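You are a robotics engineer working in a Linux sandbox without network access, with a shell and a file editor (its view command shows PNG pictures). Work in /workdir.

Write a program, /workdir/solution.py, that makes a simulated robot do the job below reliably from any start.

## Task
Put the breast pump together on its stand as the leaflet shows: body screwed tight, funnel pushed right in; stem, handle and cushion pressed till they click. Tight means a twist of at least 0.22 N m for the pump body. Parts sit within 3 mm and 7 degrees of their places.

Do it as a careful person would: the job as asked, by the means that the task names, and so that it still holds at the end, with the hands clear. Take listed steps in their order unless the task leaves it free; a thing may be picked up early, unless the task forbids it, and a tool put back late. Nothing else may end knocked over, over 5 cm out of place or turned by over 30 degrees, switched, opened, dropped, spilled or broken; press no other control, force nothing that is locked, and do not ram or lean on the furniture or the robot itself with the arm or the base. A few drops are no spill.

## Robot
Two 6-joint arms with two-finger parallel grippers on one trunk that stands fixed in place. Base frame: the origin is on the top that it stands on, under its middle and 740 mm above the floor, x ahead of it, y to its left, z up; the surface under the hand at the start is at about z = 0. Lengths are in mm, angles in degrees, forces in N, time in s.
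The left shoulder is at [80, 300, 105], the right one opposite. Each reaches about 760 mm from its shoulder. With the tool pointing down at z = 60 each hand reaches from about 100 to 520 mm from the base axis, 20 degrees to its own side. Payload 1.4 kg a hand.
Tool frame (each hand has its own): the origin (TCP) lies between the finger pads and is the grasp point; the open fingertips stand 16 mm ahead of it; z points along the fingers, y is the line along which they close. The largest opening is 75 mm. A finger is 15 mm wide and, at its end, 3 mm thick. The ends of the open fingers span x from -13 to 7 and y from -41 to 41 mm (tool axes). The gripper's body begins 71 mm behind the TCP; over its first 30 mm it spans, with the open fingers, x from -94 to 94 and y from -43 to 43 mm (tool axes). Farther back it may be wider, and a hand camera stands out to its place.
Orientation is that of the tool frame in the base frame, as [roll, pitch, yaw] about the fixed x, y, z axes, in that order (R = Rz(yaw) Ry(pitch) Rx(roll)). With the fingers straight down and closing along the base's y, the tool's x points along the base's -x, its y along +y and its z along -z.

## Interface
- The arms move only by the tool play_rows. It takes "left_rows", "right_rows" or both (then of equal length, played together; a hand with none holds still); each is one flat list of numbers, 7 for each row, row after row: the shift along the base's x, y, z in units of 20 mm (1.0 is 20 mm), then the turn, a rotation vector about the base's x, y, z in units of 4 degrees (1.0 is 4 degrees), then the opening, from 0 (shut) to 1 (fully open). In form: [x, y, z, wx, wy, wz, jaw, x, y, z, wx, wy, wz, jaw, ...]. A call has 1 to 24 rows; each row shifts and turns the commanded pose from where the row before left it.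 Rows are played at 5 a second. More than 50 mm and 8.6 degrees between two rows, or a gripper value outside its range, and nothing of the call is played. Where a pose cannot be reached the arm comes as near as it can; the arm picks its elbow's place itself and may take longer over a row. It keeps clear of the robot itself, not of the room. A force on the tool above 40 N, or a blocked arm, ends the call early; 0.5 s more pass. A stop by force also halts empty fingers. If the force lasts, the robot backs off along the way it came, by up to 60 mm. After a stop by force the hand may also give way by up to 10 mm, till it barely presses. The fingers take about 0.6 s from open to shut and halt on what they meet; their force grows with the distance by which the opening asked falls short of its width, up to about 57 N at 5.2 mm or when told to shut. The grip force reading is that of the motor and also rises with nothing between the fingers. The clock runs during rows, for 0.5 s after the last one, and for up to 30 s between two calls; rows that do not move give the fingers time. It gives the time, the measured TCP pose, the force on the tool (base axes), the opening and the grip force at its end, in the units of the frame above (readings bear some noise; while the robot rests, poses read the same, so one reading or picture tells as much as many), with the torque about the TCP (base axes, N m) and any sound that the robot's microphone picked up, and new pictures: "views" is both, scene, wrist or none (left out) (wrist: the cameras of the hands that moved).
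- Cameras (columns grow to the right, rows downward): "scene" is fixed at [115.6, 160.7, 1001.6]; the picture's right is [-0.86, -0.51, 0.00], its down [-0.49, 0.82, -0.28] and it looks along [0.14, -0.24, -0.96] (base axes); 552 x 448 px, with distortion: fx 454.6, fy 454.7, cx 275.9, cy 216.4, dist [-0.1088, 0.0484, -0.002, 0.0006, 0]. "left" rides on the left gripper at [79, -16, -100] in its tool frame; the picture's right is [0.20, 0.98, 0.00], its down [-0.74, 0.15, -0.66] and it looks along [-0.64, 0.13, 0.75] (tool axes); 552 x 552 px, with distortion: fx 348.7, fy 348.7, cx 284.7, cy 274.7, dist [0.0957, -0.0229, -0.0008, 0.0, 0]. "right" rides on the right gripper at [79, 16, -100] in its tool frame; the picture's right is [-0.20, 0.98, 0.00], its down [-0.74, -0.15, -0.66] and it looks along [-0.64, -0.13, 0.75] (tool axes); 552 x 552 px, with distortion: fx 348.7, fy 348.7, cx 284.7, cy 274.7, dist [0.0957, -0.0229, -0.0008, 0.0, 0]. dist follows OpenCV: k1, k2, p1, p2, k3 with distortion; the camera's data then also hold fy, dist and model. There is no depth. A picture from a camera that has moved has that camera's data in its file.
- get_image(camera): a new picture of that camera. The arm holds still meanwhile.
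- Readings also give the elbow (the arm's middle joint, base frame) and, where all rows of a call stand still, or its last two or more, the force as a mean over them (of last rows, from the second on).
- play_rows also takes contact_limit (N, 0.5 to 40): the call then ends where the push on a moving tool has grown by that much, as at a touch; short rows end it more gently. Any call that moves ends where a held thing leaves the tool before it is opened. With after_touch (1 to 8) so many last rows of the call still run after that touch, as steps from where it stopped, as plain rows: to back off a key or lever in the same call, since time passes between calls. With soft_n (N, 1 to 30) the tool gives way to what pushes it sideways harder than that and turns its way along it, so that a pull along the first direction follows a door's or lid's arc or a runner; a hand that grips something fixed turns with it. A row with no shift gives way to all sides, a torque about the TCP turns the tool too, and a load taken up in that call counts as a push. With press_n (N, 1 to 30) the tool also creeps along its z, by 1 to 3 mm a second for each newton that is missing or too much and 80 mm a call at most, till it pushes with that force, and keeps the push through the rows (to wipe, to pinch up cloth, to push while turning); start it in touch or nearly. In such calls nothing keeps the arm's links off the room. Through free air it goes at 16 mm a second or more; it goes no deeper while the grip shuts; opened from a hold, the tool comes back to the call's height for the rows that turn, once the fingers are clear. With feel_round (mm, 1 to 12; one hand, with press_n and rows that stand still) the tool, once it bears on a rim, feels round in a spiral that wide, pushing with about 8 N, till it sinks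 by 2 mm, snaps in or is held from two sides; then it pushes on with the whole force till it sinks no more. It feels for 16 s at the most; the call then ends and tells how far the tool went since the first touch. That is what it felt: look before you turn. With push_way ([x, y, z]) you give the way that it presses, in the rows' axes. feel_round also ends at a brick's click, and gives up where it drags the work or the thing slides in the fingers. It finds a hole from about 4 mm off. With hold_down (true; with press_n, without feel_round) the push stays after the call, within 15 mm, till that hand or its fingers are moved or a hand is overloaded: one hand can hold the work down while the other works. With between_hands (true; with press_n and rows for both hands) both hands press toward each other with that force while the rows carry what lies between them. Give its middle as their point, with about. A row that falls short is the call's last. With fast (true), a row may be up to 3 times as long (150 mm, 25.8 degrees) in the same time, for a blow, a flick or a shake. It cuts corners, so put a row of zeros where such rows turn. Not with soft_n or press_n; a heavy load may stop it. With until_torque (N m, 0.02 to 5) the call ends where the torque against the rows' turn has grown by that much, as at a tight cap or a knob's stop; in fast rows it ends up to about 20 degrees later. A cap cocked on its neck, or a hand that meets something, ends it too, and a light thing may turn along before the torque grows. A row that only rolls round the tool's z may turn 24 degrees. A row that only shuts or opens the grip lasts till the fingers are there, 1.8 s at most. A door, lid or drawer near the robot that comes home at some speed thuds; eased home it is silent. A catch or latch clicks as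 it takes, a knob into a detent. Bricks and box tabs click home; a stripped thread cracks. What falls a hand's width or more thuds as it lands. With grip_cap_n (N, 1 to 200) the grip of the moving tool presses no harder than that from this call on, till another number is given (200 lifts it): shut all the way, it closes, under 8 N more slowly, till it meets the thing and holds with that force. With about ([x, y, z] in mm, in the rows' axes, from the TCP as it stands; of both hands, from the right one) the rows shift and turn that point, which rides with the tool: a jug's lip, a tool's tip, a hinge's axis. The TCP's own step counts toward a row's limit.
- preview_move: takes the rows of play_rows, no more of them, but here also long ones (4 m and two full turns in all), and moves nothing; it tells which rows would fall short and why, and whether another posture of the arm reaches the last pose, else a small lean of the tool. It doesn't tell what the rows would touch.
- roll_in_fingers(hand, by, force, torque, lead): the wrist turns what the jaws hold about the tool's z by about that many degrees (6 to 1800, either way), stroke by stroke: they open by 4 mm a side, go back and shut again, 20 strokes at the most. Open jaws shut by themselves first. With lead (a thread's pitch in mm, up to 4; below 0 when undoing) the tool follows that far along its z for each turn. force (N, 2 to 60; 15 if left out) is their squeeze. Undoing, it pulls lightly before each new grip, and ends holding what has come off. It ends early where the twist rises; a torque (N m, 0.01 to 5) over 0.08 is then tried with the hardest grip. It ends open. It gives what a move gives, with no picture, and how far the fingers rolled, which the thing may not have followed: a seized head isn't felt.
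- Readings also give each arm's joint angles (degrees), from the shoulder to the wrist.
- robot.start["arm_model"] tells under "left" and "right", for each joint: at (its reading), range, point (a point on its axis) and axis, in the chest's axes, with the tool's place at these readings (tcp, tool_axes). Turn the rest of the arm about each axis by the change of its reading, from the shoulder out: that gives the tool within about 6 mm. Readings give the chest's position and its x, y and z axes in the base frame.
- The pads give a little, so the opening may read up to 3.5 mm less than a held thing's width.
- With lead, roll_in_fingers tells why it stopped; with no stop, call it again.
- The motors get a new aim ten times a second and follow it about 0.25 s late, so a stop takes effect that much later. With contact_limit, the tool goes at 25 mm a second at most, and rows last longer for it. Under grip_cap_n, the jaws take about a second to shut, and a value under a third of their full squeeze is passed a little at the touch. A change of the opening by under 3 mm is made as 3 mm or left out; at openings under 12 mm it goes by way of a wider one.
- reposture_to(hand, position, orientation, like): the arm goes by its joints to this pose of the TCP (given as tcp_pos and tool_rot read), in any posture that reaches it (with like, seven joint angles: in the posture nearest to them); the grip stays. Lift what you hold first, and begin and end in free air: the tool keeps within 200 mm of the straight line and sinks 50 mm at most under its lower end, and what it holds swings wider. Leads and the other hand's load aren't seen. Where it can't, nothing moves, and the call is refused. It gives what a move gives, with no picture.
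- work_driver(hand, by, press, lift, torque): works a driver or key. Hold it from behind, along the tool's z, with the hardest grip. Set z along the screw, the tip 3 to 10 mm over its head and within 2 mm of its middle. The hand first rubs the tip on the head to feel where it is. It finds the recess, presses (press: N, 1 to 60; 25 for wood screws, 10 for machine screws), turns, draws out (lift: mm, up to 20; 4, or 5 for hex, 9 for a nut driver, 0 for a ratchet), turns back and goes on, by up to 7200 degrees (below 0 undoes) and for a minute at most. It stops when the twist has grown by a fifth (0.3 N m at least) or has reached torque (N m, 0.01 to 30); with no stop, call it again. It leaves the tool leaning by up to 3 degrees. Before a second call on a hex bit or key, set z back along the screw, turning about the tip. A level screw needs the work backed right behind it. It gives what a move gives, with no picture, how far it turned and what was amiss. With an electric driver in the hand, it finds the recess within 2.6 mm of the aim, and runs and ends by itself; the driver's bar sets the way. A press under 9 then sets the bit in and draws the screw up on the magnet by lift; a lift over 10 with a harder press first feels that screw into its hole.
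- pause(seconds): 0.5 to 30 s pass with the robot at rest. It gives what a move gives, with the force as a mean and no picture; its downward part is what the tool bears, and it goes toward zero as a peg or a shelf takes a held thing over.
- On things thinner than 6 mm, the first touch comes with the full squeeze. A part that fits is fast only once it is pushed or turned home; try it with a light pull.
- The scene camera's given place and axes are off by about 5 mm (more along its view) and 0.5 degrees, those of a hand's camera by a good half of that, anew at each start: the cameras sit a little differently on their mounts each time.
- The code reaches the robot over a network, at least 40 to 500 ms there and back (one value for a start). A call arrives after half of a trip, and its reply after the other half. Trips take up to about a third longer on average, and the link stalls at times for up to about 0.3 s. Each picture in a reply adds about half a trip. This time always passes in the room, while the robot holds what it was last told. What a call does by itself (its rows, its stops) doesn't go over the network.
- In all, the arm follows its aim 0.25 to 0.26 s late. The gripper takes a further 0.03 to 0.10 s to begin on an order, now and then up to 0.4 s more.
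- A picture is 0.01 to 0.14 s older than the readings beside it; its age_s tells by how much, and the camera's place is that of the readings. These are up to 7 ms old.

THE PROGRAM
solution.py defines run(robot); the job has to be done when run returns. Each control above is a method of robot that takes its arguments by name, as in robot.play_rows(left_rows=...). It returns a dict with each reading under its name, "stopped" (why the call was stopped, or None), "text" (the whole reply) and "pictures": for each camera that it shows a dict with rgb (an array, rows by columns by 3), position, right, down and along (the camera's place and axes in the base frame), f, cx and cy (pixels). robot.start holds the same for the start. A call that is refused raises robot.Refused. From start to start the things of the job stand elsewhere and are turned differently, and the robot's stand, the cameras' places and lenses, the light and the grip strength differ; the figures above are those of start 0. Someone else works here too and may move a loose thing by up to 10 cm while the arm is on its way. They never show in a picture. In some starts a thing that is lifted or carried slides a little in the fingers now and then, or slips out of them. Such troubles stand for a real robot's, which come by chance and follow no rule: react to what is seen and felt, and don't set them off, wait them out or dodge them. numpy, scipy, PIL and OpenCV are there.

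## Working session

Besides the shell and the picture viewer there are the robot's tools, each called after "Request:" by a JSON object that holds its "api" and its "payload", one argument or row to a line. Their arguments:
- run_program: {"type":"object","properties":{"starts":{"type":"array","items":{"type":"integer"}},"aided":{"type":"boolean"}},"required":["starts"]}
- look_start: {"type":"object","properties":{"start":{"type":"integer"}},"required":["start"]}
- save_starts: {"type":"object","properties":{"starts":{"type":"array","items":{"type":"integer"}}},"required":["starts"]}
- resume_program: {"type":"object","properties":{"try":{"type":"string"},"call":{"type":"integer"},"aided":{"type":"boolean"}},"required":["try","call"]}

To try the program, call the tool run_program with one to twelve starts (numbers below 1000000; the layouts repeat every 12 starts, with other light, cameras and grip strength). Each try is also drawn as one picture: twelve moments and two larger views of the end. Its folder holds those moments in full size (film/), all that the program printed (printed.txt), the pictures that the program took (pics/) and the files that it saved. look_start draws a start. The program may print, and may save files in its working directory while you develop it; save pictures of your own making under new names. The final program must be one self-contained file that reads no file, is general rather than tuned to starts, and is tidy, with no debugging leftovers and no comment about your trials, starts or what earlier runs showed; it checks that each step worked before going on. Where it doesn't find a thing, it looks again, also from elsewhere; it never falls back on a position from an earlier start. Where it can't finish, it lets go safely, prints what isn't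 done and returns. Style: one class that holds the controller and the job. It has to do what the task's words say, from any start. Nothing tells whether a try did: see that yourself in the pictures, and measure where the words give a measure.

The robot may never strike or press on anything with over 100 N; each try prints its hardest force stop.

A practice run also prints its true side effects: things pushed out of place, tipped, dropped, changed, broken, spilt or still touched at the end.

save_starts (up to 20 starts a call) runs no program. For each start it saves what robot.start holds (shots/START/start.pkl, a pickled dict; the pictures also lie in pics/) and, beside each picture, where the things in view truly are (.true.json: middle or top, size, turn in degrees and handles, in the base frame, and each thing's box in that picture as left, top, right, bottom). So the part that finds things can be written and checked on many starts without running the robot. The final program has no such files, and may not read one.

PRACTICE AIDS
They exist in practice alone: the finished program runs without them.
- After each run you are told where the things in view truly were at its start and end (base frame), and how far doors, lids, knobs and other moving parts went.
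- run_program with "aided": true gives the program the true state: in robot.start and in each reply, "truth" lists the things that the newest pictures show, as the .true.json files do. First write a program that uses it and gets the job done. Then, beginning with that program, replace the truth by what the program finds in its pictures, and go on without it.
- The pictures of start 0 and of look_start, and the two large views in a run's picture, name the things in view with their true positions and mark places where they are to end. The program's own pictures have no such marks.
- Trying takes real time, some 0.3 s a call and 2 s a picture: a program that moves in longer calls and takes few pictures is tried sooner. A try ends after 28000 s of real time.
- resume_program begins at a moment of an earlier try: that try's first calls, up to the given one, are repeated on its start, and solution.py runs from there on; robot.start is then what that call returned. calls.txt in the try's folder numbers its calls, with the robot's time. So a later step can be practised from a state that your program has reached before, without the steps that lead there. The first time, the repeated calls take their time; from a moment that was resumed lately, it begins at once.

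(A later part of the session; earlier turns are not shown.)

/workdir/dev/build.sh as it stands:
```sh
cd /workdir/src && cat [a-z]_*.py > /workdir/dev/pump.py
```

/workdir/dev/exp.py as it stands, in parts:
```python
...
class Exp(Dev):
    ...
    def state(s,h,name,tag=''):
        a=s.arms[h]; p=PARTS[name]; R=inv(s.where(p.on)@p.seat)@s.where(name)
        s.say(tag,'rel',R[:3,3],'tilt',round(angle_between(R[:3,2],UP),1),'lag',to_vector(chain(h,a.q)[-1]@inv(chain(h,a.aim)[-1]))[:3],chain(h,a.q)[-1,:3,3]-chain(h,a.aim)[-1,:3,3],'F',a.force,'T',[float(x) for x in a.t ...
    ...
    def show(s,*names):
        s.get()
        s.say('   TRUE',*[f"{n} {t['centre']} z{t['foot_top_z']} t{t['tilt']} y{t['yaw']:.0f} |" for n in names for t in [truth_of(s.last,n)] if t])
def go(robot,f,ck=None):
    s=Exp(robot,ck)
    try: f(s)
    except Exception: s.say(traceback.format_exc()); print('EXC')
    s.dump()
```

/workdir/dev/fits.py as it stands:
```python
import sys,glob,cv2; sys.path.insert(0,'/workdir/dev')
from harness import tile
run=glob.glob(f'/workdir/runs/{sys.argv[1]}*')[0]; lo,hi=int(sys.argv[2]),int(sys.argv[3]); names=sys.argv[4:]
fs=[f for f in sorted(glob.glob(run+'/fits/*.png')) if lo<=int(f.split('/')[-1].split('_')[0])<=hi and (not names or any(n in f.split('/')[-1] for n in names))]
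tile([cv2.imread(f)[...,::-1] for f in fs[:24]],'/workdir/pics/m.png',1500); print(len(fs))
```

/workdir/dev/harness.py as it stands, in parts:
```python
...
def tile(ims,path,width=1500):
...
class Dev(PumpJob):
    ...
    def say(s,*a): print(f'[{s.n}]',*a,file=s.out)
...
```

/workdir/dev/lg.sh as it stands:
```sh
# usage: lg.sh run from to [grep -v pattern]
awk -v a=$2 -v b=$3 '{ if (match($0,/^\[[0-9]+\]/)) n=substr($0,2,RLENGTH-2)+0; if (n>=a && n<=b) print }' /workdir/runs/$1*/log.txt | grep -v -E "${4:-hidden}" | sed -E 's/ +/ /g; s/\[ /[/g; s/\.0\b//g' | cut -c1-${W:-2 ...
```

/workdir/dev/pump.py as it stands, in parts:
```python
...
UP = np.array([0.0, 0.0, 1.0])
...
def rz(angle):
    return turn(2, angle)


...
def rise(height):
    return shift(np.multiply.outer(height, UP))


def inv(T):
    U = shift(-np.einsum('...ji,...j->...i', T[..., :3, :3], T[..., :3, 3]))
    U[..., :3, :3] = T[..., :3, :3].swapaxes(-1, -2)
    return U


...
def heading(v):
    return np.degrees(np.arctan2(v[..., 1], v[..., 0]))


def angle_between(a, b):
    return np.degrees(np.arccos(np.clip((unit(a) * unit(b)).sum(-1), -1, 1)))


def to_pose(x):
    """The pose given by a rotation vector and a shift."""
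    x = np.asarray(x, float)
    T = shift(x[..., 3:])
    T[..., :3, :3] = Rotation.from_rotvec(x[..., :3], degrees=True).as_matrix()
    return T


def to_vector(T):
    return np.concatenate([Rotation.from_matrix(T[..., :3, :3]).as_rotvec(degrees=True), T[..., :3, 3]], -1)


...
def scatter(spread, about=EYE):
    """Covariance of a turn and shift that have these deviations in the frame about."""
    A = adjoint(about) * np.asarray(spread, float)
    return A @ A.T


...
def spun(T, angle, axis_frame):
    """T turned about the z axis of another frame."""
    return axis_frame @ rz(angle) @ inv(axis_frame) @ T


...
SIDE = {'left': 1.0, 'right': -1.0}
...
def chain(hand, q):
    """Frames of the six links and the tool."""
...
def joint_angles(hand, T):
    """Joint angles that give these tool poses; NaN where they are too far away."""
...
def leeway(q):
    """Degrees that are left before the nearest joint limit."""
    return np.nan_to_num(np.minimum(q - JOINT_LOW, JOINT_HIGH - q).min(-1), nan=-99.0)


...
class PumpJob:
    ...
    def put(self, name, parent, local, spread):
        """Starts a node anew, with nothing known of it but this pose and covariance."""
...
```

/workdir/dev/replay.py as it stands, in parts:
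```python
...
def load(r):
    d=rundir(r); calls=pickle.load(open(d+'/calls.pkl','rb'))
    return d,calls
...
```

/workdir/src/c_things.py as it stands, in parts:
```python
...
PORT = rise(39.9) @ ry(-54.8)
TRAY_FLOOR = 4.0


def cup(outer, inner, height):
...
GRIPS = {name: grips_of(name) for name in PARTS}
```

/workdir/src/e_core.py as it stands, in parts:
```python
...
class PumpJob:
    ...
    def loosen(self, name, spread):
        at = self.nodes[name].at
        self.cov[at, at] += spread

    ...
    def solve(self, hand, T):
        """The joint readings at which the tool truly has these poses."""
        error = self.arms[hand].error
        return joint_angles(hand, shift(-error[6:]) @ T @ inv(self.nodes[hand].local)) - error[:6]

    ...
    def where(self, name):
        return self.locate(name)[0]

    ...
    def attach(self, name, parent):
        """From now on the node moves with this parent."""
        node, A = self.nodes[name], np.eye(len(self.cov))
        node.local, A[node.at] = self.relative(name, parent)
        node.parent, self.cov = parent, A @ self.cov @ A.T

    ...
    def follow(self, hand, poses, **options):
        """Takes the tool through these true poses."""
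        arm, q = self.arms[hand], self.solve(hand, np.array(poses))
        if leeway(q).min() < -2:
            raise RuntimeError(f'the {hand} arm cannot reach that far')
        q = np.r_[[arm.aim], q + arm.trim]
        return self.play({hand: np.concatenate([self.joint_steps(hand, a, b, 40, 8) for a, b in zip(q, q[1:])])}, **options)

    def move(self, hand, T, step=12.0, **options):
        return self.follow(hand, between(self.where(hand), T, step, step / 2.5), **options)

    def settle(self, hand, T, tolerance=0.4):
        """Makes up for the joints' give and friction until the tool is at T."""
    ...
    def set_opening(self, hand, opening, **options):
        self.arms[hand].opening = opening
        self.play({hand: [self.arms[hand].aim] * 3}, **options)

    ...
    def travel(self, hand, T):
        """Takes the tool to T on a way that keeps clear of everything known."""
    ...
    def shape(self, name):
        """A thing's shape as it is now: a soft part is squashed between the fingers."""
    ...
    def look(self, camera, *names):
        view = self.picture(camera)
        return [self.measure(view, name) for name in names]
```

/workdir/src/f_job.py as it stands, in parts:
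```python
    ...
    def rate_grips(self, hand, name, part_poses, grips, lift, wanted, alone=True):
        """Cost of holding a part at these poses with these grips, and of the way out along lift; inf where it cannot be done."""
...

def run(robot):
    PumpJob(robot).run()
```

View /workdir/pics/leaf0.png

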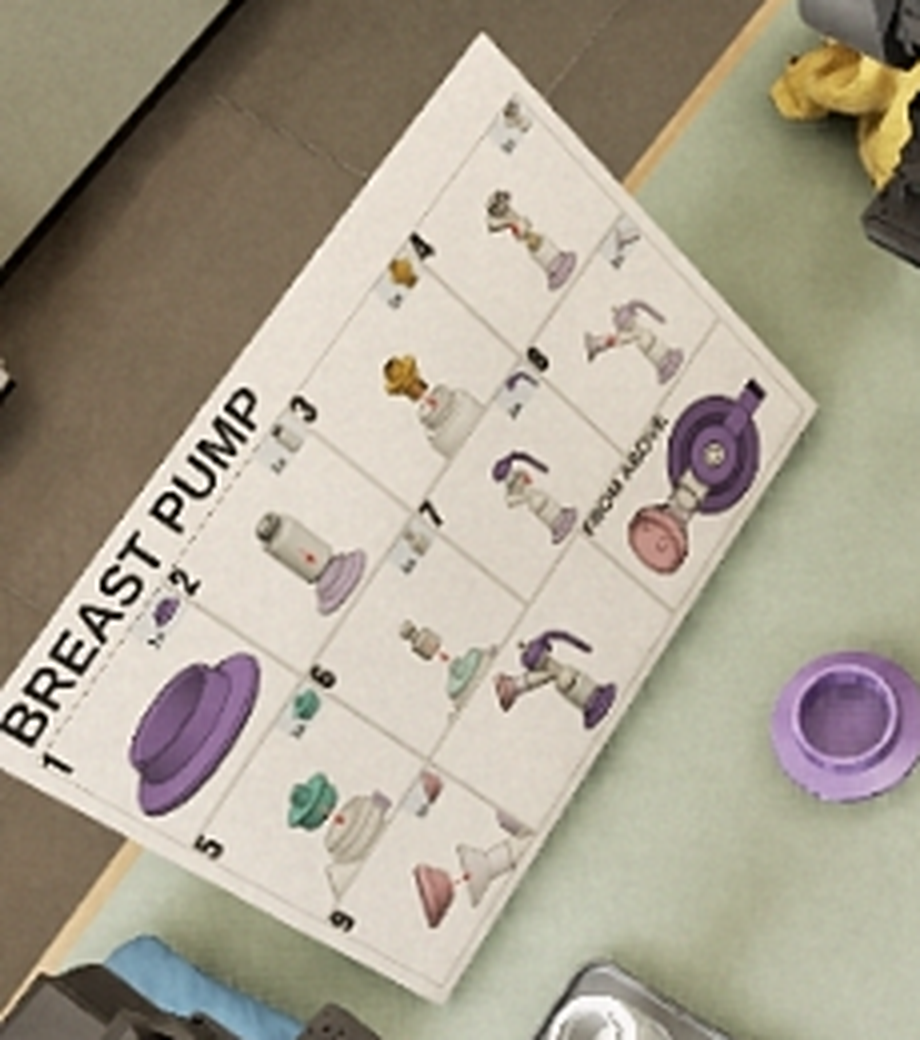

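View /workdir/runs/010_start0/film.png

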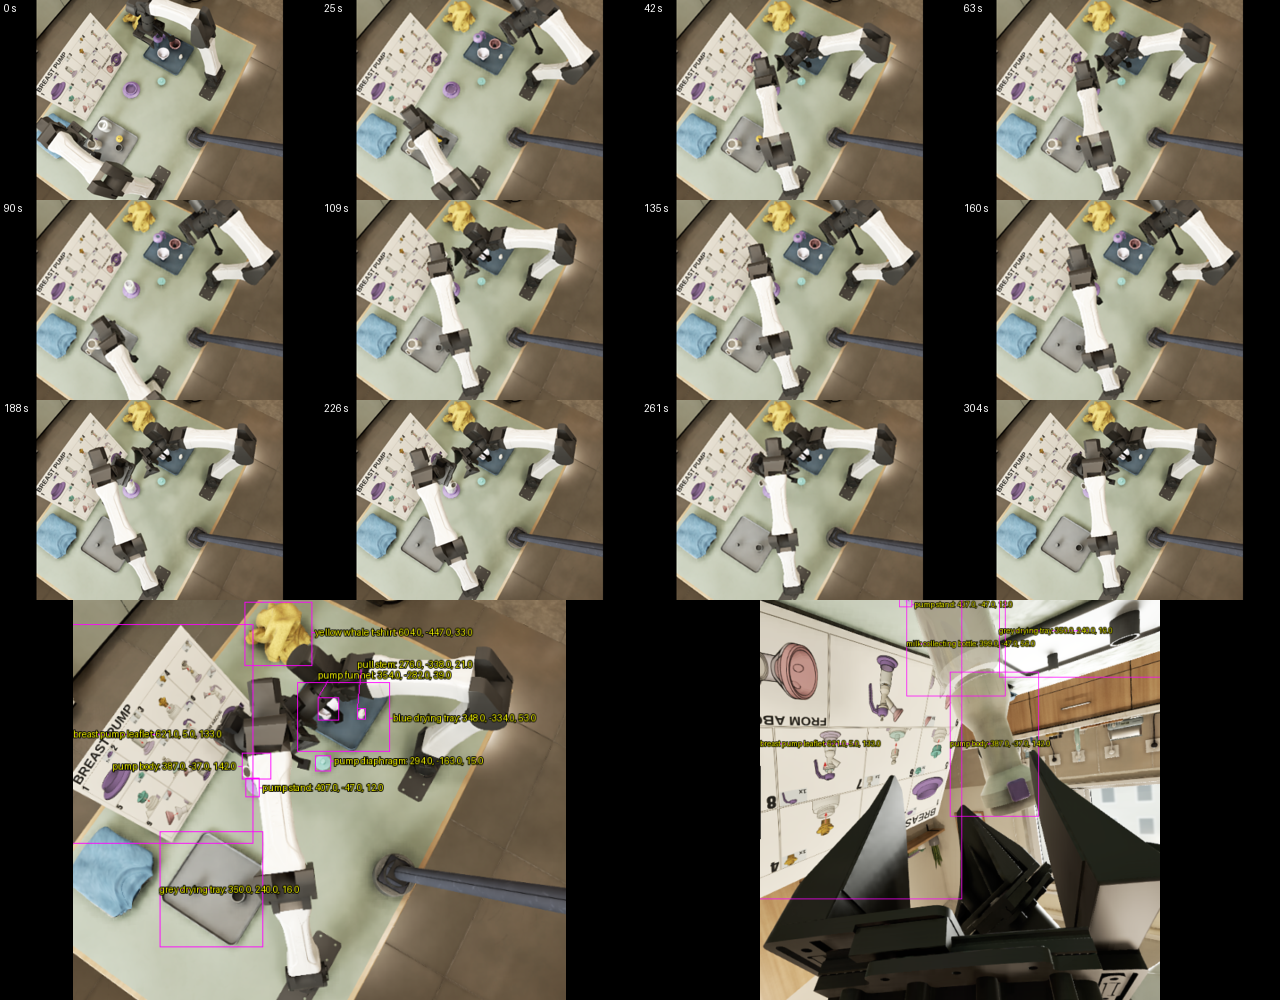

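```bash
cd /workdir; cat > dev/stiff.py <<'E'
import sys,pickle; sys.path.insert(0,'/workdir/dev')
from harness import *
np.set_printoptions(precision=2)
def pose(L,h): return to_pose(np.r_[Rotation.from_euler('xyz',L[h+'_tool_rot'],degrees=True).as_rotvec(degrees=True),L[h+'_tcp_pos']])
D=[]
for run,ck in (('009_start0',None),('010_start0','009_start0/ck116.pkl')):
    c=pickle.load(open(f'runs/{run}/calls.pkl','rb'))
    if ck: st=pickle.load(open('runs/'+ck,'rb')); aim={h:chain(h,st['arms'][h].aim)[-1] for h in SIDE}
    else: aim={h:pose(c[0][2],h) for h in SIDE}
    for ctl,a,L in c[1:]:
        if ctl!='play_rows': continue
        for h in SIDE:
            if h+'_rows' not in a: continue
            for r in np.reshape(a[h+'_rows'],(-1,7)):
                T=aim[h].copy(); T[:3,:3]=Rotation.from_rotvec(r[3:6]*4,degrees=True).as_matrix()@T[:3,:3]; T[:3,3]+=r[:3]*20; aim[h]=T
            q=joint_angles(h,pose(L,h)); qa=joint_angles(h,aim[h]); links=chain(h,q); s=SIDE[h]
            F=np.array(L[h+'_ft_force']); M=np.array(L[h+'_wrist_torque']); p=links[-1,:3,3]
            tau=[sg*l[:3,ax]@(np.cross(p-l[:3,3],F)/1000+M) for l,ax,sg in zip(links,(2,1,1,1,2,0),(-s,1,1,1,s,-s))]
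            D.append(np.r_[qa-q,tau,q,s])
D=np.array(D); print(len(D))
import matplotlib; 
E
cat >> dev/stiff.py <<'E'
E
sed -i '$d' dev/stiff.py; cat >> dev/stiff.py <<'E'
for j in range(6):
    A=np.c_[np.radians(D[:,j]),np.ones(len(D))]; x,*_=np.linalg.lstsq(A,-D[:,6+j],rcond=None); r=A@x+D[:,6+j]
    print(j,'K',x,'res',r.std().round(3),'lag pct',np.percentile(D[:,j],[2,16,50,84,98]),'tau',np.percentile(D[:,6+j],[2,16,50,84,98]))
E
python dev/stiff.py
```

```text
187
0 K [11.11 -0.07] res 0.394 lag pct [-0.3  -0.13 -0.03  0.08  0.2 ] tau [-0.87 -0.25  0.08  0.41  0.9 ]
1 K [83.75  0.38] res 1.135 lag pct [-0.5  -0.18  0.1   0.48  0.94] tau [-4.14 -1.64 -0.34  0.46  1.18]
2 K [-2.58  0.57] res 1.308 lag pct [-1.8  -0.6  -0.1   0.23  0.92] tau [-3.14 -1.89 -0.68  0.86  1.69]
3 K [-3.26  0.31] res 0.978 lag pct [-0.77 -0.37 -0.04  0.65  1.35] tau [-2.33 -1.26 -0.47  0.85  1.61]
4 K [1.54 0.03] res 0.115 lag pct [-0.55 -0.24 -0.05  0.12  0.44] tau [-0.25 -0.14 -0.02  0.09  0.18]
5 K [ 1.35 -0.03] res 0.109 lag pct [-0.66 -0.36 -0.12  0.08  0.31] tau [-0.22 -0.04  0.02  0.13  0.31]
```

```bash
cd /workdir; python - <<'E'
import re
p='src/f_job.py'; s=open(p).read()
s=s.replace('''

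def run(robot):''','''
    # ------------------------------------------------------------ screwing

    def best_stroke(self, hand):
        """The grip on the body from which the hand can turn it farthest, and that angle."""
        grips = GRIPS['body']
        cost = self.rate_grips(hand, 'body', self.where('body'), grips, UP * 10, True, alone=False)
        free = np.isfinite(cost)
        reach = np.cumprod([np.roll(free, k, 1) for k in range(20)], 0).sum(0) * 10 - 10
        k = np.unravel_index(np.where(free, reach - 10 * grips.cost - 5 * cost, -np.inf).argmax(), cost.shape)
        return Record(hand=hand, pose=grips.pose[k], width=grips.width[k[0], 0], opening=grips.opening[k[0], 0], angle=reach[k])

    def twist(self, hand, angle, **options):
        """Turns the gripped body clockwise about its axis, pressing lightly; tells how far it went."""
        T, axis = self.where(hand), self.where('body')
        angles = np.linspace(0, angle, int(angle // 5) + 2)
        self.follow(hand, [rise(-4) @ T])
        self.follow(hand, rise(-4 - PITCH * angles / 360) @ spun(T, -angles, axis), **options)
        turned = -to_vector(self.where(hand) @ inv(T))[2]
        self.nodes['body'].local = self.nodes['body'].local @ rz(-turned) @ rise(-PITCH * turned / 360)
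        self.loosen('body', scatter((0.3, 0.3, 4, 0.2, 0.2, 0.5)))
        self.loosen('bottle', scatter((0.7, 0.7, 0, 0.5, 0.5, 0)))
        return turned


def run(robot):''')
open(p,'w').write(s)
p='src/c_things.py'; s=open(p).read()
s=s.replace("TRAY_FLOOR = 4.0\n","TRAY_FLOOR = 4.0\nPITCH = 3.0\n")
open(p,'w').write(s)
E
sh dev/build.sh
cat > solution.py <<'E'
import sys; sys.path.insert(0,'/workdir/dev')
from exp import *
def f(s):
    name='body'; h='left'; a=s.arms[h]
    s.attach(name,'bottle'); a.held=None
    s.put('body','bottle',rise(90)@rz(heading(s.nodes['body'].local[:3,0])),scatter((1,1,3,.5,.5,1)))
    s.follow(h,[s.where(h)])
    for k in range(9):
        s.set_opening(h,66); s.move(h,rise(12)@s.where(h))
        g=s.best_stroke(h); s.say('stroke',g.angle,'lean',angle_between(g.pose[:3,2],-UP))
        s.travel(h,rise(12)@s.where(name)@g.pose)
        s.look(h,'stand','bottle',name); s.look('right','stand','bottle',name)
        s.say('est',s.nodes['body'].local[:3,3],s.where('body')[:3,3]); s.show('stand','bottle','body'); s.ck()
        s.move(h,rise(1)@s.where(name)@g.pose); s.settle(h,s.where(name)@g.pose)
        s.set_opening(h,0,grip_cap_n=200); s.state(h,name,'gripped')
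        t=s.twist(h,g.angle); s.state(h,name,f'turned {t:.0f}')
        s.follow(h,[s.where(h)])
def run(robot): go(robot,f,'/workdir/runs/010_start0/ck156.pkl')
E
```

```text
(no output)
```

Request:
{"api": "resume_program", "payload": {
  "try": "010_start0",
  "call": 156,
  "aided": true
}}

```text
start 0: the program ran to its end; ended at 277 s after 65 calls; force stops 0; side effects: pump body is still touched; picture: runs/011_start0/film.png
truly, at the start (base frame, mm): pump stand middle [407.0, -47.0, 12.0], turned -99.0 degrees; milk collecting bottle middle [405.0, 180.0, 52.0], turned -90.0 degrees; duckbill valve middle [316.0, 194.0, 23.0], turned -164.0 degrees; pump diaphragm middle [294.0, -163.0, 15.0], turned -10.0 degrees; pump funnel middle [354.0, -282.0, 39.0], turned -91.0 degrees; pump body middle [395.0, 285.0, 51.0], turned -90.0 degrees; pull stem middle [276.0, -338.0, 21.0], turned -91.0 degrees; pump handle middle [415.0, -355.0, 56.0], turned -91.0 degrees; funnel cushion middle [339.0, -384.0, 19.0], turned -91.0 degrees; blue drying tray middle [348.0, -334.0, 53.0], turned -91.0 degrees; grey drying tray middle [350.0, 240.0, 16.0], turned -90.0 degrees; folded blue t-shirt middle [594.0, 344.0, 30.0], turned 91.0 degrees; folded grey t-shirt middle [598.0, 351.0, 10.0], turned 89.0 degrees; yellow whale t-shirt middle [604.0, -447.0, 33.0], its own corners (two of the hem, then the upper outer ends) [[692.0, -412.0, 13.0], [610.0, -407.0, 2.0], [527.0, -379.0, 4.0], [639.0, -539.0, 1.0]], the middle of its top edge [523.0, -485.0, 6.0], 21% lying open; breast pump leaflet middle [621.0, 5.0, 133.0], turned -87.0 degrees
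truly, at the end (base frame, mm): pump stand middle [407.0, -46.0, 12.0], turned -99.0 degrees; milk collecting bottle middle [408.0, -46.0, 53.0], turned -167.0 degrees; pump diaphragm middle [294.0, -163.0, 15.0], turned -10.0 degrees; pump funnel middle [354.0, -282.0, 39.0], turned -91.0 degrees; pump body middle [418.0, -40.0, 139.0], turned -145.0 degrees; pull stem middle [276.0, -338.0, 21.0], turned -91.0 degrees; breast pump leaflet middle [621.0, 5.0, 133.0], turned -87.0 degrees; blue drying tray middle [348.0, -334.0, 53.0], turned -91.0 degrees; grey drying tray middle [350.0, 240.0, 16.0], turned -90.0 degrees; yellow whale t-shirt middle [604.0, -447.0, 33.0], its own corners (two of the hem, then the upper outer ends) [[692.0, -412.0, 13.0], [610.0, -407.0, 2.0], [527.0, -379.0, 4.0], [639.0, -539.0, 1.0]], the middle of its top edge [523.0, -485.0, 6.0], 21% lying open
EXC
```

```bash
cd /workdir; W=220 sh dev/lg.sh 011 150 300 | grep -v -E "^\[[0-9]+\] (left|right) " | sed 's/stand \[[^|]*|//'
```

```text
[159] stroke 120 lean 56.00000000007731
[162] est [0. -0.2 90. ] [408.6 -45.7 96.1]
[163] TRUE  bottle [407, -47, 53] z[5, 101] t0 y-124 | body [414, -39, 142] z[95, 189] t0 y-129 |
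[163] CHECKPOINT cpu 2
[169] gripped rel [0. -0.2 8. ] tilt 0.3 lag [0.1 0.1 0.1] [0.6 0.3 0.2] F [-1.6 2.4 -0.7] T [-0.01, -0.05, 0.03] gap 41.9 57.3
[172] turned 120 rel [0. -0.2 7. ] tilt 0.3 lag [-1. 0.3 -0.1] [-1.2 -1.3 3.1] F [-6. 1.9 -0.1] T [0.05, 0.01, 0.05] gap 41.9 57.1
[175] stroke 120 lean 56.0000000000773
[179] est [-0.1 -0.4 89.2] [408.9 -45.1 95.2]
[180] TRUE  bottle [407, -47, 53] z[5, 101] t0 y-135 | body [411, -56, 141] z[94, 188] t0 y112 |
[180] CHECKPOINT cpu 2
[186] gripped rel [-0.1 -0.4 7.2] tilt 0.3 lag [-0. -0.1 0.1] [0.7 -0.2 -0.8] F [0.6 0.2 -0.9] T [0.03, 0, 0.02] gap 41.6 57
[189] turned 120 rel [-0.1 -0.4 6.2] tilt 0.3 lag [-0.5 0.1 -0.1] [-0.7 -2.3 2.6] F [-7.6 1.7 -1.7] T [-0.02, -0.04, 0.06] gap 41.6 57.3
[192] stroke 120 lean 56.0000000000773
[196] est [-0.3 -0.6 88.1] [408.9 -44.4 94.2]
[197] TRUE  bottle [407, -46, 53] z[5, 101] t0 y-145 | body [397, -44, 140] z[93, 187] t0 y-8 |
[197] CHECKPOINT cpu 3
[203] gripped rel [-0.3 -0.6 6.1] tilt 0.4 lag [0. -0. -0.2] [0. 0.3 -0.3] F [-0.5 1.8 -0.4] T [-0.01, 0.03, -0.01] gap 43.7 57.5
[206] turned 120 rel [-0.3 -0.6 5.1] tilt 0.4 lag [-1.3 0.2 -0.3] [-1.2 -2.6 3.5] F [-5.9 0.6 -0.2] T [0.06, -0.08, 0.04] gap 41 57
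[209] stroke 120 lean 56.00000000007731
[213] est [-0.2 -0.7 87.4] [408.6 -44.7 93.4]
[214] TRUE  bottle [407, -46, 53] z[5, 101] t0 y-159 | body [414, -39, 139] z[92, 186] t0 y-135 |
[214] CHECKPOINT cpu 3
[220] gripped rel [-0.2 -0.7 5.4] tilt 0.5 lag [0.1 -0.1 -0.1] [1. -1.1 -0.2] F [0.7 0.1 -0.1] T [0.05, 0.02, -0.04] gap 41.2 57.3
[221] Traceback (most recent call last):
 File "/workdir/dev/exp.py", line 28, in go
 try: f(s)
 ~^^^
 File "solution.py", line 16, in f
 t=s.twist(h,g.angle); s.state(h,name,f'turned {t:.0f}')
 File "/workdir/dev/pump.py", line 1082, in twist
 self.follow(hand, rise(-4 - PITCH * angles / 360) @ spun(T, -angles, axis), **options)
 ~~~~~~~~~~~^^^^^^^^^^^^^^^^^^^^^^^^^^^^^^^^^^^^^^^^^^^^^^^^^^^^^^^^^^^^^^^^^^^^^^^^^^^
 File "/workdir/dev/pump.py", line 762, in follow
 raise RuntimeError(f'the {hand} arm cannot reach that far')
RuntimeError: the left arm cannot reach that far
```

```bash
cd /workdir; python - <<'E'
p='src/f_job.py'; s=open(p).read()
s=s.replace('''        self.follow(hand, [rise(-4) @ T])
        self.follow(hand, rise(-4 - PITCH * angles / 360) @ spun(T, -angles, axis), **options)
''','''        poses = rise(-4 - PITCH * angles / 360) @ spun(T, -angles, axis)
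        self.follow(hand, poses[:1])
        self.follow(hand, poses[np.cumprod(leeway(self.solve(hand, poses)) > 0) > 0], **options)
''')
open(p,'w').write(s)
E
sh dev/build.sh
cat > solution.py <<'E'
import sys; sys.path.insert(0,'/workdir/dev')
from exp import *
def f(s):
    name='body'; h='left'; a=s.arms[h]
    g=s.best_stroke(h)
    for k in range(6):
        s.move(h,rise(1)@s.where(name)@g.pose); s.settle(h,s.where(name)@g.pose)
        s.set_opening(h,0,grip_cap_n=200); s.state(h,name,'gripped'); s.say(a.q)
        t=s.twist(h,g.angle); s.state(h,name,f'turned {t:.0f}'); s.say(a.q)
        s.follow(h,[s.where(h)])
        s.set_opening(h,66); s.move(h,rise(12)@s.where(h))
        g=s.best_stroke(h); s.say('stroke',g.angle,'lean',angle_between(g.pose[:3,2],-UP))
        s.travel(h,rise(12)@s.where(name)@g.pose)
        s.look(h,'stand','bottle',name); s.look('right','stand','bottle',name)
        s.say('est',s.nodes['body'].local[:3,3],s.where('body')[:3,3]); s.show('stand','bottle','body'); s.ck()
def run(robot): go(robot,f,'/workdir/runs/011_start0/ck214.pkl')
E
```

```text
(no output)
```

Request:
{"api": "resume_program", "payload": {
  "try": "011_start0",
  "call": 214,
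  "aided": true
}}

```text
start 0: the program ran to its end; ended at 423 s after 98 calls; force stops 0; side effects: none; picture: runs/012_start0/film.png
truly, at the start (base frame, mm): pump stand middle [407.0, -47.0, 12.0], turned -99.0 degrees; milk collecting bottle middle [405.0, 180.0, 52.0], turned -90.0 degrees; duckbill valve middle [316.0, 194.0, 23.0], turned -164.0 degrees; pump diaphragm middle [294.0, -163.0, 15.0], turned -10.0 degrees; pump funnel middle [354.0, -282.0, 39.0], turned -91.0 degrees; pump body middle [395.0, 285.0, 51.0], turned -90.0 degrees; pull stem middle [276.0, -338.0, 21.0], turned -91.0 degrees; pump handle middle [415.0, -355.0, 56.0], turned -91.0 degrees; funnel cushion middle [339.0, -384.0, 19.0], turned -91.0 degrees; blue drying tray middle [348.0, -334.0, 53.0], turned -91.0 degrees; grey drying tray middle [350.0, 240.0, 16.0], turned -90.0 degrees; folded blue t-shirt middle [594.0, 344.0, 30.0], turned 91.0 degrees; folded grey t-shirt middle [598.0, 351.0, 10.0], turned 89.0 degrees; yellow whale t-shirt middle [604.0, -447.0, 33.0], its own corners (two of the hem, then the upper outer ends) [[692.0, -412.0, 13.0], [610.0, -407.0, 2.0], [527.0, -379.0, 4.0], [639.0, -539.0, 1.0]], the middle of its top edge [523.0, -485.0, 6.0], 21% lying open; breast pump leaflet middle [621.0, 5.0, 133.0], turned -87.0 degrees
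truly, at the end (base frame, mm): pump stand middle [407.0, -45.0, 12.0], turned -99.0 degrees; milk collecting bottle middle [411.0, -48.0, 56.0], turned 81.0 degrees; pump diaphragm middle [294.0, -163.0, 15.0], turned -10.0 degrees; pump funnel middle [354.0, -282.0, 39.0], turned -91.0 degrees; pump body middle [422.0, -65.0, 137.0], turned 102.0 degrees; pull stem middle [276.0, -338.0, 21.0], turned -91.0 degrees; breast pump leaflet middle [621.0, 5.0, 133.0], turned -87.0 degrees; blue drying tray middle [348.0, -334.0, 53.0], turned -91.0 degrees; grey drying tray middle [350.0, 240.0, 16.0], turned -90.0 degrees; yellow whale t-shirt middle [604.0, -447.0, 33.0], its own corners (two of the hem, then the upper outer ends) [[692.0, -412.0, 13.0], [610.0, -407.0, 2.0], [527.0, -379.0, 4.0], [639.0, -539.0, 1.0]], the middle of its top edge [523.0, -485.0, 6.0], 21% lying open
```

```bash
cd /workdir; W=220 sh dev/lg.sh 012 150 400 | grep -v -E "^\[[0-9]+\] (left|right) " | sed 's/stand \[[^|]*|//'
```

```text
[220] gripped rel [-0.2 -0.7 5.4] tilt 0.5 lag [-0.1 -0.1 -0.2] [0.3 -0.7 0.1] F [1.7 -3.8 2.7] T [0, 0.05, -0.04] gap 41.2 56.1
[220] [55. 38. 42.5 78.2 131.7 66.4]
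[223] turned 120 rel [-0.2 -0.7 4.4] tilt 0.5 lag [-1. 0.4 0.3] [-2.1 -1.1 2.7] F [-5.4 1.6 -1.4] T [-0.02, 0.03, 0] gap 41.4 57.2
[223] [31.1 37.2 45.7 76.4 39. -60.1]
[226] stroke 120 lean 49.00000000009963
[230] est [-0.2 -0.7 86.5] [409.1 -45.2 92.6]
[231] TRUE  bottle [407, -47, 53] z[5, 101] t0 y-174 | body [410, -57, 138] z[91, 185] t0 y105 |
[231] CHECKPOINT cpu 2
[237] gripped rel [-0.2 -0.7 4.5] tilt 0.4 lag [0.2 0.3 -0.1] [0.5 -0.4 -1.7] F [1.2 -2.7 1.6] T [0.02, 0.03, -0.05] gap 52.7 56.8
[237] [55.1 38.7 42.1 78.8 131.6 65.9]
[240] turned 119 rel [-0.2 -0.7 3.6] tilt 0.4 lag [-1. -0.3 0.4] [0.8 -2.6 2.1] F [-5.2 1.9 -0.8] T [-0.02, -0.02, 0.01] gap 52.7 56.7
[240] [31.5 38. 44.8 76.4 40.5 -60.3]
[243] stroke 120 lean 49.00000000009963
[247] est [-0.3 -0.8 85.7] [408.6 -44.5 91.7]
[248] TRUE  bottle [407, -46, 53] z[5, 101] t0 y171 | body [397, -43, 137] z[90, 185] t0 y-14 |
[248] CHECKPOINT cpu 2
[254] gripped rel [-0.3 -0.8 3.7] tilt 0.5 lag [-0.1 -0. 0. ] [0.5 -0.7 -1.2] F [0.2 0.6 -0.9] T [0, 0.02, 0] gap 41.2 57.2
[254] [55.2 38.4 42.5 78.8 132.2 67.9]
[257] turned 120 rel [-0.3 -0.8 2.7] tilt 0.5 lag [-0.6 -0.1 0.2] [1.1 -1.8 1.3] F [-4. 1.5 -2. ] T [-0.03, -0.04, 0.01] gap 41.2 57
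[257] [31.3 36.7 46.9 74.9 40.2 -58.7]
[260] stroke 120 lean 49.00000000009963
[264] est [-0.3 -0.7 85. ] [409.5 -44.8 91. ]
[265] TRUE  bottle [408, -46, 53] z[5, 101] t0 y136 | body [414, -39, 137] z[90, 184] t0 y-131 |
[265] CHECKPOINT cpu 3
[268] gripped rel [-0.3 -0.7 3. ] tilt 0.4 lag [0.1 0.2 -0.2] [0.5 -0.7 -1.6] F [-2.5 5.3 -0.2] T [-0.01, -0.04, 0.04] gap 40.9 56.6
[268] [55.3 43. 34.2 85.3 132.8 71.1]
[271] turned 120 rel [-0.3 -0.7 2. ] tilt 0.4 lag [-0.8 -0.1 0.1] [0.1 -1.5 1.7] F [-5.2 1.5 -2. ] T [-0.05, -0.04, -0.01] gap 40.9 57.4
[271] [31.5 34. 51.7 70.4 41.3 -55.4]
[274] stroke 110 lean 49.00000000009963
[277] est [-0.3 -0.8 84.3] [408.7 -44.6 90.4]
[278] TRUE  bottle [407, -46, 53] z[5, 101] t0 y83 | body [409, -56, 136] z[89, 183] t0 y105 |
[278] CHECKPOINT cpu 3
[284] gripped rel [-0.3 -0.8 2.3] tilt 0.6 lag [-0. -0.2 -0.1] [-0.1 0.7 -1.7] F [1.4 -2.8 1.7] T [0.02, -0.02, -0.01] gap 0 44
[284] [54.2 26.7 63.3 59.1 127.4 52. ]
[287] turned 110 rel [-0.3 -0.8 1.4] tilt 0.6 lag [0. 0. 0.3] [-0.9 -0.3 -1. ] F [-2.2 -0.4 -0.2] T [0.04, -0.03, 0.02] gap 0 44.3
[287] [31.3 37.7 46.1 76.5 40.3 -61.5]
[290] stroke 120 lean 49.00000000009963
[294] est [-0.3 -0.8 83.4] [408.7 -44.6 89.4]
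[295] TRUE  bottle [401, -44, 56] z[4, 108] t9 y80 | body [391, -49, 139] z[86, 192] t9 y100 |
[295] CHECKPOINT cpu 4
[301] gripped rel [-0.3 -0.8 1.4] tilt 0.6 lag [0.2 -1.7 0.6] [5.3 1.1 3. ] F [-1.1 3.9 -1.2] T [0, -0.05, 0] gap 0 40.7
[301] [55.3 37.2 45.3 76. 133.6 66.6]
[304] turned 120 rel [-0.3 -0.8 0.4] tilt 0.6 lag [-0.1 -0.7 0.1] [2.8 -0.3 -0.4] F [-4.7 1.1 -1.7] T [-0.02, -0.03, 0.03] gap 0 41
[304] [31.5 37. 47.2 74.5 39.7 -58.7]
[307] stroke 120 lean 49.00000000009963
[311] est [-0.3 -0.8 82.4] [408.6 -44.6 88.4]
[312] TRUE  bottle [411, -48, 56] z[3, 108] t8 y81 | body [422, -65, 137] z[84, 190] t8 y102 |
[312] CHECKPOINT cpu 5
```

```bash
cd /workdir; W=200 sh dev/lg.sh 012 260 296 | grep -E "^\[[0-9]+\] (left|right) "; ls runs/012_start0/pics | tr '\n' ' '; python dev/fits.py 012 262 277 body
```

```text
[263] left body q0.64 s0.81 sur0 [-0.1 -0.1 1.9 -0.1 0.3 0.3] e[2.8 2.5 0.6] t0
[264] right bottle q0.46 s0.37 sur1 [-0. -0. 0.1 -0.6 0.7 -0.2] e[0.8 0.3 1.1] t0
[264] right body q0.56 s1.00 sur2 [0.1 0.4 0.9 0.4 0.5 0.4] e[3.4 2.7 0.6] t0
[276] left body q0.66 s0.82 sur1 [-0.3 -0.1 -3.8 0.6 0.7 0.3] e[4.9 1.2 1. ] t0
[277] right bottle q0.47 s0.36 sur1 [0.5 0. 0.2 -0.4 0. -0.2] e[2.1 0.3 1.1] t0
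[277] right body q0.62 s1.00 sur1 [-0.3 -0.1 -0.3 -0.1 0.3 0.4] e[3.4 1.2 1.1] t0
[293] left body q0.10 s0.83 sur1 [0.4 0.1 0.1 -1. -0.5 0.3] e[7.5 5.5 -2.4] t9
[294] right bottle q0.20 s0.38 sur24 [3.1 0.3 0.1 0.1 -2.7 -0.2] e[7.8 -1.7 -1.9] t9
[294] right body q0.19 s0.97 sur4 [1.2 0.3 0.5 1. -2.1 0.8] e[7.5 5.5 -2.4] t9
251_scene.json 251_scene.png 267_left.json 267_left.png 268_right.json 268_right.png 269_scene.json 269_scene.png 285_left.json 285_left.png 286_right.json 286_right.png 287_scene.json 287_scene.png 303_left.json 303_left.png 304_right.json 304_right.png 305_scene.json 305_scene.png 317_left.json 317_left.png 318_right.json 318_right.png 319_scene.json 319_scene.png 335_left.json 335_left.png 336_right.json 336_right.png 337_scene.json 337_scene.png 353_left.json 353_left.png 354_right.json 354_right.png 355_scene.json 355_scene.png 4
```

View /workdir/pics/m.png

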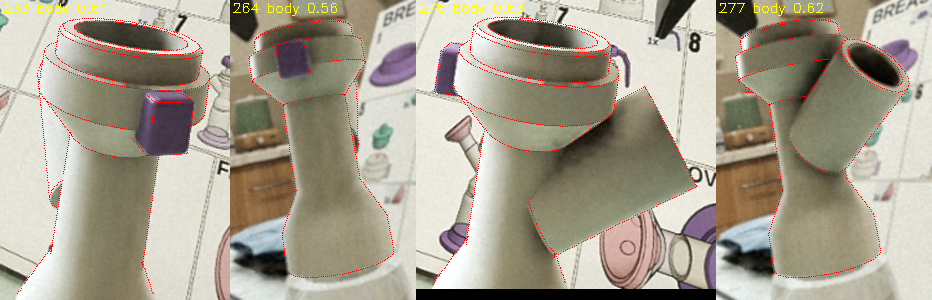

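```bash
cd /workdir; cat > dev/aims.py <<'E'
import sys,pickle,glob; sys.path.insert(0,'/workdir/dev')
from harness import *
np.set_printoptions(precision=2)
def pose(L,h): return to_pose(np.r_[Rotation.from_euler('xyz',L[h+'_tool_rot'],degrees=True).as_rotvec(degrees=True),L[h+'_tcp_pos']])
run,ck,h=sys.argv[1:4]; rng=[tuple(map(int,x.split('-'))) for x in sys.argv[4:]]
c=pickle.load(open(glob.glob(f'runs/{run}*/calls.pkl')[0],'rb')); st=pickle.load(open('runs/'+ck,'rb')); aim=chain(h,st['arms'][h].aim)[-1]; n=st['n']
for ctl,a,L in c[1:]:
    n+=1
    if ctl!='play_rows' or h+'_rows' not in a: continue
    R=np.reshape(a[h+'_rows'],(-1,7))
    for r in R:
        T=aim.copy(); T[:3,:3]=Rotation.from_rotvec(r[3:6]*4,degrees=True).as_matrix()@T[:3,:3]; T[:3,3]+=r[:3]*20; aim=T
    q=joint_angles(h,pose(L,h)); qa=joint_angles(h,aim)
    if any(lo<=n<=hi for lo,hi in rng): print(n,len(R),'aim',aim[:3,3].round(1),'at',L[h+'_tcp_pos'],'q',q,'lag',qa-q)
E
python dev/aims.py 012 011_start0/ck214.pkl left 229-237 275-284
```

```text
232 2 aim [400.9 -47.3 194.7] at [400.9, -48.5, 191.5] q [ 55.23  38.85  42.2   78.4  131.99  66.49] lag [-0.11 -0.56  0.26 -0.23 -0.14 -0.52]
233 2 aim [400.8 -46.2 197. ] at [401.4, -47.3, 194.6] q [ 55.09  37.81  43.41  77.3  131.88  65.68] lag [-0.07 -0.26 -0.17  0.27 -0.18 -0.23]
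234 2 aim [400.3 -46.2 196.1] at [401.3, -46.7, 193.6] q [ 55.06  37.6   44.    77.03 131.92  65.73] lag [-0.01  0.27 -1.19  1.05 -0.25  0.01]
235 2 aim [399.9 -46.9 196.2] at [401.2, -48.2, 195.7] q [ 55.07  38.34  42.14  78.12 131.6   65.89] lag [ 0.04  0.05 -0.35  0.73  0.01  0.09]
236 2 aim [399.6 -46.  194.3] at [400.3, -46.6, 191.8] q [ 55.07  38.21  43.14  77.99 131.67  65.83] lag [ 0.09 -0.03 -0.51  0.55  0.18  0.23]
237 4 aim [399.6 -46.  194.3] at [400.1, -46.4, 192.6] q [ 55.07  38.67  42.09  78.83 131.63  65.86] lag [ 0.09 -0.49  0.55 -0.3   0.23  0.2 ]
275 24 aim [401.  -46.2 203.9] at [401.0, -46.8, 203.6] q [ 54.48  32.52  50.74  69.63 129.09  57.57] lag [-0.05 -0.01 -0.09  0.18 -0.02 -0.01]
279 2 aim [399.4 -45.7 193.5] at [399.8, -45.7, 191.0] q [ 54.23  27.56  62.15  59.8  127.56  52.69] lag [ 0.03  0.15 -0.85  0.73 -0.06 -0.09]
280 2 aim [398.9 -45.7 195.1] at [400.0, -46.1, 193.7] q [ 54.24  27.61  61.54  60.13 127.57  52.67] lag [ 0.05  0.18 -0.74  0.85 -0.12 -0.16]
281 2 aim [398.3 -45.4 193.9] at [399.2, -46.1, 192.7] q [ 54.32  27.91  61.13  60.7  127.56  52.69] lag [ 0.   -0.1  -0.22  0.4  -0.17 -0.25]
282 2 aim [398.4 -45.  193.7] at [399.2, -46.1, 192.7] q [ 54.32  27.91  61.13  60.7  127.56  52.69] lag [-0.05 -0.38  0.31 -0.05 -0.22 -0.35]
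283 2 aim [398.6 -44.7 193.6] at [398.7, -44.4, 191.7] q [ 54.2   27.2   62.47  59.8  127.32  52.04] lag [ 0.01  0.06 -0.51  0.4  -0.02  0.22]
284 4 aim [398.6 -44.7 193.6] at [398.5, -44.0, 191.9] q [ 54.21  26.71  63.3   59.12 127.39  52.02] lag [-0.    0.55 -1.34  1.08 -0.09  0.24]
```

```bash
cd /workdir; head -3 runs/012_start0/calls.txt; grep get_image runs/012_start0/calls.txt | tail -19 | tr '\n' ';'
cat > solution.py <<'E'
import sys; sys.path.insert(0,'/workdir/dev')
from exp import *
def f(s):
    name='body'; h='left'; a=s.arms[h]
    g=s.best_stroke(h)
    for k in range(3):
        s.move(h,rise(1)@s.where(name)@g.pose); s.settle(h,s.where(name)@g.pose)
        for j in range(2):
            s.say('grip miss',to_vector(inv(s.where(name)@g.pose)@s.where(h)), (inv(s.where(name))@s.where(h))[:3,3]-g.pose[:3,3])
            s.look(h,name); s.look('right',name)
        s.say('grip miss',(inv(s.where(name))@s.where(h))[:3,3]-g.pose[:3,3])
        if k==0: s.set_opening(h,47)
    s.set_opening(h,0,grip_cap_n=200); s.state(h,name,'gripped')
    s.look(h,name); s.look('right',name)
def run(robot): go(robot,f,'/workdir/runs/012_start0/ck278.pkl')
E
```

```text
1 0.6 s get_image
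2 1.7 s get_image
3 2.2 s get_image
214 269.1 s get_image;229 294.9 s get_image;230 295.4 s get_image;231 295.6 s get_image;246 320.8 s get_image;247 321.3 s get_image;248 321.6 s get_image;263 347.0 s get_image;264 347.5 s get_image;265 347.9 s get_image;276 369.5 s get_image;277 370.0 s get_image;278 370.3 s get_image;293 395.3 s get_image;294 395.8 s get_image;295 396.4 s get_image;310 422.2 s get_image;311 422.7 s get_image;312 423.1 s get_image;
```

Request:
{"api": "resume_program", "payload": {
  "try": "012_start0",
  "call": 278,
  "aided": true
}}

```text
start 0: the program ran to its end; ended at 392 s after 30 calls; force stops 0; side effects: pump body is still touched; picture: runs/013_start0/film.png
truly, at the start (base frame, mm): pump stand middle [407.0, -47.0, 12.0], turned -99.0 degrees; milk collecting bottle middle [405.0, 180.0, 52.0], turned -90.0 degrees; duckbill valve middle [316.0, 194.0, 23.0], turned -164.0 degrees; pump diaphragm middle [294.0, -163.0, 15.0], turned -10.0 degrees; pump funnel middle [354.0, -282.0, 39.0], turned -91.0 degrees; pump body middle [395.0, 285.0, 51.0], turned -90.0 degrees; pull stem middle [276.0, -338.0, 21.0], turned -91.0 degrees; pump handle middle [415.0, -355.0, 56.0], turned -91.0 degrees; funnel cushion middle [339.0, -384.0, 19.0], turned -91.0 degrees; blue drying tray middle [348.0, -334.0, 53.0], turned -91.0 degrees; grey drying tray middle [350.0, 240.0, 16.0], turned -90.0 degrees; folded blue t-shirt middle [594.0, 344.0, 30.0], turned 91.0 degrees; folded grey t-shirt middle [598.0, 351.0, 10.0], turned 89.0 degrees; yellow whale t-shirt middle [604.0, -447.0, 33.0], its own corners (two of the hem, then the upper outer ends) [[692.0, -412.0, 13.0], [610.0, -407.0, 2.0], [527.0,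 -379.0, 4.0], [639.0, -539.0, 1.0]], the middle of its top edge [523.0, -485.0, 6.0], 21% lying open; breast pump leaflet middle [621.0, 5.0, 133.0], turned -87.0 degrees
truly, at the end (base frame, mm): pump stand middle [407.0, -46.0, 12.0], turned -99.0 degrees; milk collecting bottle middle [407.0, -46.0, 53.0], turned 85.0 degrees; pump diaphragm middle [294.0, -163.0, 15.0], turned -10.0 degrees; pump funnel middle [354.0, -282.0, 39.0], turned -91.0 degrees; pump body middle [410.0, -55.0, 137.0], turned 106.0 degrees; pull stem middle [276.0, -338.0, 21.0], turned -91.0 degrees; breast pump leaflet middle [621.0, 5.0, 133.0], turned -87.0 degrees; blue drying tray middle [348.0, -334.0, 53.0], turned -91.0 degrees; grey drying tray middle [350.0, 240.0, 16.0], turned -90.0 degrees; yellow whale t-shirt middle [604.0, -447.0, 33.0], its own corners (two of the hem, then the upper outer ends) [[692.0, -412.0, 13.0], [610.0, -407.0, 2.0], [527.0, -379.0, 4.0], [639.0, -539.0, 1.0]], the middle of its top edge [523.0, -485.0, 6.0], 21% lying open
```

```bash
cd /workdir; W=220 sh dev/lg.sh 013 150 400; ls runs/013*/pics/*.png | tr '\n' ' '
```

```text
[282] grip miss [0.1 -0.1 0.1 -0.1 0.2 0.1] [0.2 -0.1 -0. ]
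[283] left body q0.64 s0.86 sur1 [0.1 -0. 0.1 0.2 0.5 0.7] e[3.1 1.2 1.4] t0
[284] right body q0.61 s1.00 sur0 [-0.2 -0.1 -0.1 -0.1 0. 0.1] e[3.1 1.2 1.4] t0
[284] grip miss [0.1 -0.1 0.1 0.3 -0. 0.3] [-0. -0.1 -0.4]
[285] left body q0.64 s0.86 sur1 [0.1 -0. 0.1 0.1 0.5 0.4] e[3.1 1.2 1.4] t0
[286] right body q0.62 s1.00 sur0 [-0.2 -0.2 -0.1 -0.1 0. 0.1] e[3.1 1.2 1.4] t0
[286] grip miss [-0. -0.1 -0.5]
[292] grip miss [-0. -0. -0.3 0.4 0.6 0.6] [0.6 -0.2 -0.7]
[293] left body q0.63 s0.83 sur10 [0.2 -0. 1.5 -1. -0.1 -0.4] e[2.1 2.2 1.4] t0
[294] right body q0.62 s0.97 sur6 [-0.1 -0.1 1. -1. -0.2 0. ] e[2. 2.1 1.4] t0
[294] grip miss [0.2 -0.1 -0.1 0.3 1.2 0.5] [1.2 -0.2 -0.6]
[295] left body q0.64 s0.83 sur6 [0.2 -0.1 1.3 -0.4 -0.1 -0.3] e[2.2 1.9 1.4] t0
[296] right body q0.63 s0.97 sur4 [-0.1 -0. 0.8 -0.8 -0.2 -0. ] e[2.1 1.9 1.4] t0
[296] grip miss [1.4 -0.1 -0.5]
[301] grip miss [-0.5 0.2 0. -0.5 1. -0.6] [1. 0.1 0.8]
[302] left body q0.62 s0.83 sur2 [-0.1 -0.1 0.7 -0.4 -0.3 0.1] e[2.2 1.8 1.4] t0
[303] right body q0.63 s0.98 sur4 [-0.1 -0.2 0.8 -0.7 -0.2 0.1] e[2.2 1.8 1.4] t0
[303] grip miss [-0.4 0.2 0.1 -0.4 1.2 -0.6] [1.2 0.2 0.7]
[304] left body q0.62 s0.83 sur1 [-0. -0.1 0.6 -0.1 -0.2 0. ] e[2.3 1.7 1.4] t0
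[305] right body q0.63 s0.98 sur3 [-0.2 -0.1 0.7 -0.6 -0.1 0.1] e[2.3 1.7 1.4] t0
[305] grip miss [1.3 0.2 0.7]
[306] gripped rel [-0.3 -0.6 2.3] tilt 0.5 lag [0.1 -0.2 0.2] [1.9 0.7 -0.8] F [-1. 2.5 -0.2] T [0.02, -0.08, 0.02] gap 41.9 56.7
[307] left body q0.61 s0.83 sur9 [0.7 0.5 0.3 1.2 0.6 0.1] e[2.4 -0.3 0.4] t1
[308] right body q0.63 s0.97 sur3 [-0.2 0.4 0.7 0.2 0.2 0.3] e[2.4 -0.2 0.4] t1
runs/013_start0/pics/322_scene.png runs/013_start0/pics/327_left.png runs/013_start0/pics/328_right.png runs/013_start0/pics/329_left.png runs/013_start0/pics/330_right.png runs/013_start0/pics/337_left.png runs/013_start0/pics/338_right.png runs/013_start0/pics/339_left.png runs/013_start0/pics/340_right.png runs/013_start0/pics/346_left.png runs/013_start0/pics/347_right.png runs/013_start0/pics/348_left.png runs/013_start0/pics/349_right.png runs/013_start0/pics/352_left.png runs/013_start0/pics/353_right.png 
```

```bash
cd /workdir; cat > dev/crop2.py <<'E'
import sys,cv2,glob; sys.path.insert(0,'/workdir/dev')
from harness import tile
# usage: run  file:x0,y0,x1,y1 ...   (coordinates in the picture turned upright)
run=glob.glob(f'/workdir/runs/{sys.argv[1]}*')[0]; ims=[]
for a in sys.argv[2:]:
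    f,*b=a.split(':'); im=cv2.imread(glob.glob(f'{run}/pics/{f}*.png')[0])[...,::-1]
    if im.shape[0]==552: im=im[::-1,::-1]
    if b: x0,y0,x1,y1=map(int,b[0].split(',')); im=im[y0:y1,x0:x1]
    z=375/max(im.shape[:2]); ims.append(cv2.resize(im,None,fx=z,fy=z,interpolation=cv2.INTER_CUBIC))
tile(ims,'/workdir/pics/m.png')
E
python dev/crop2.py 013 327:130,130,430,430 328:170,170,370,370 352:130,130,430,430 353:170,170,370,370
```

```text
(no output)
```

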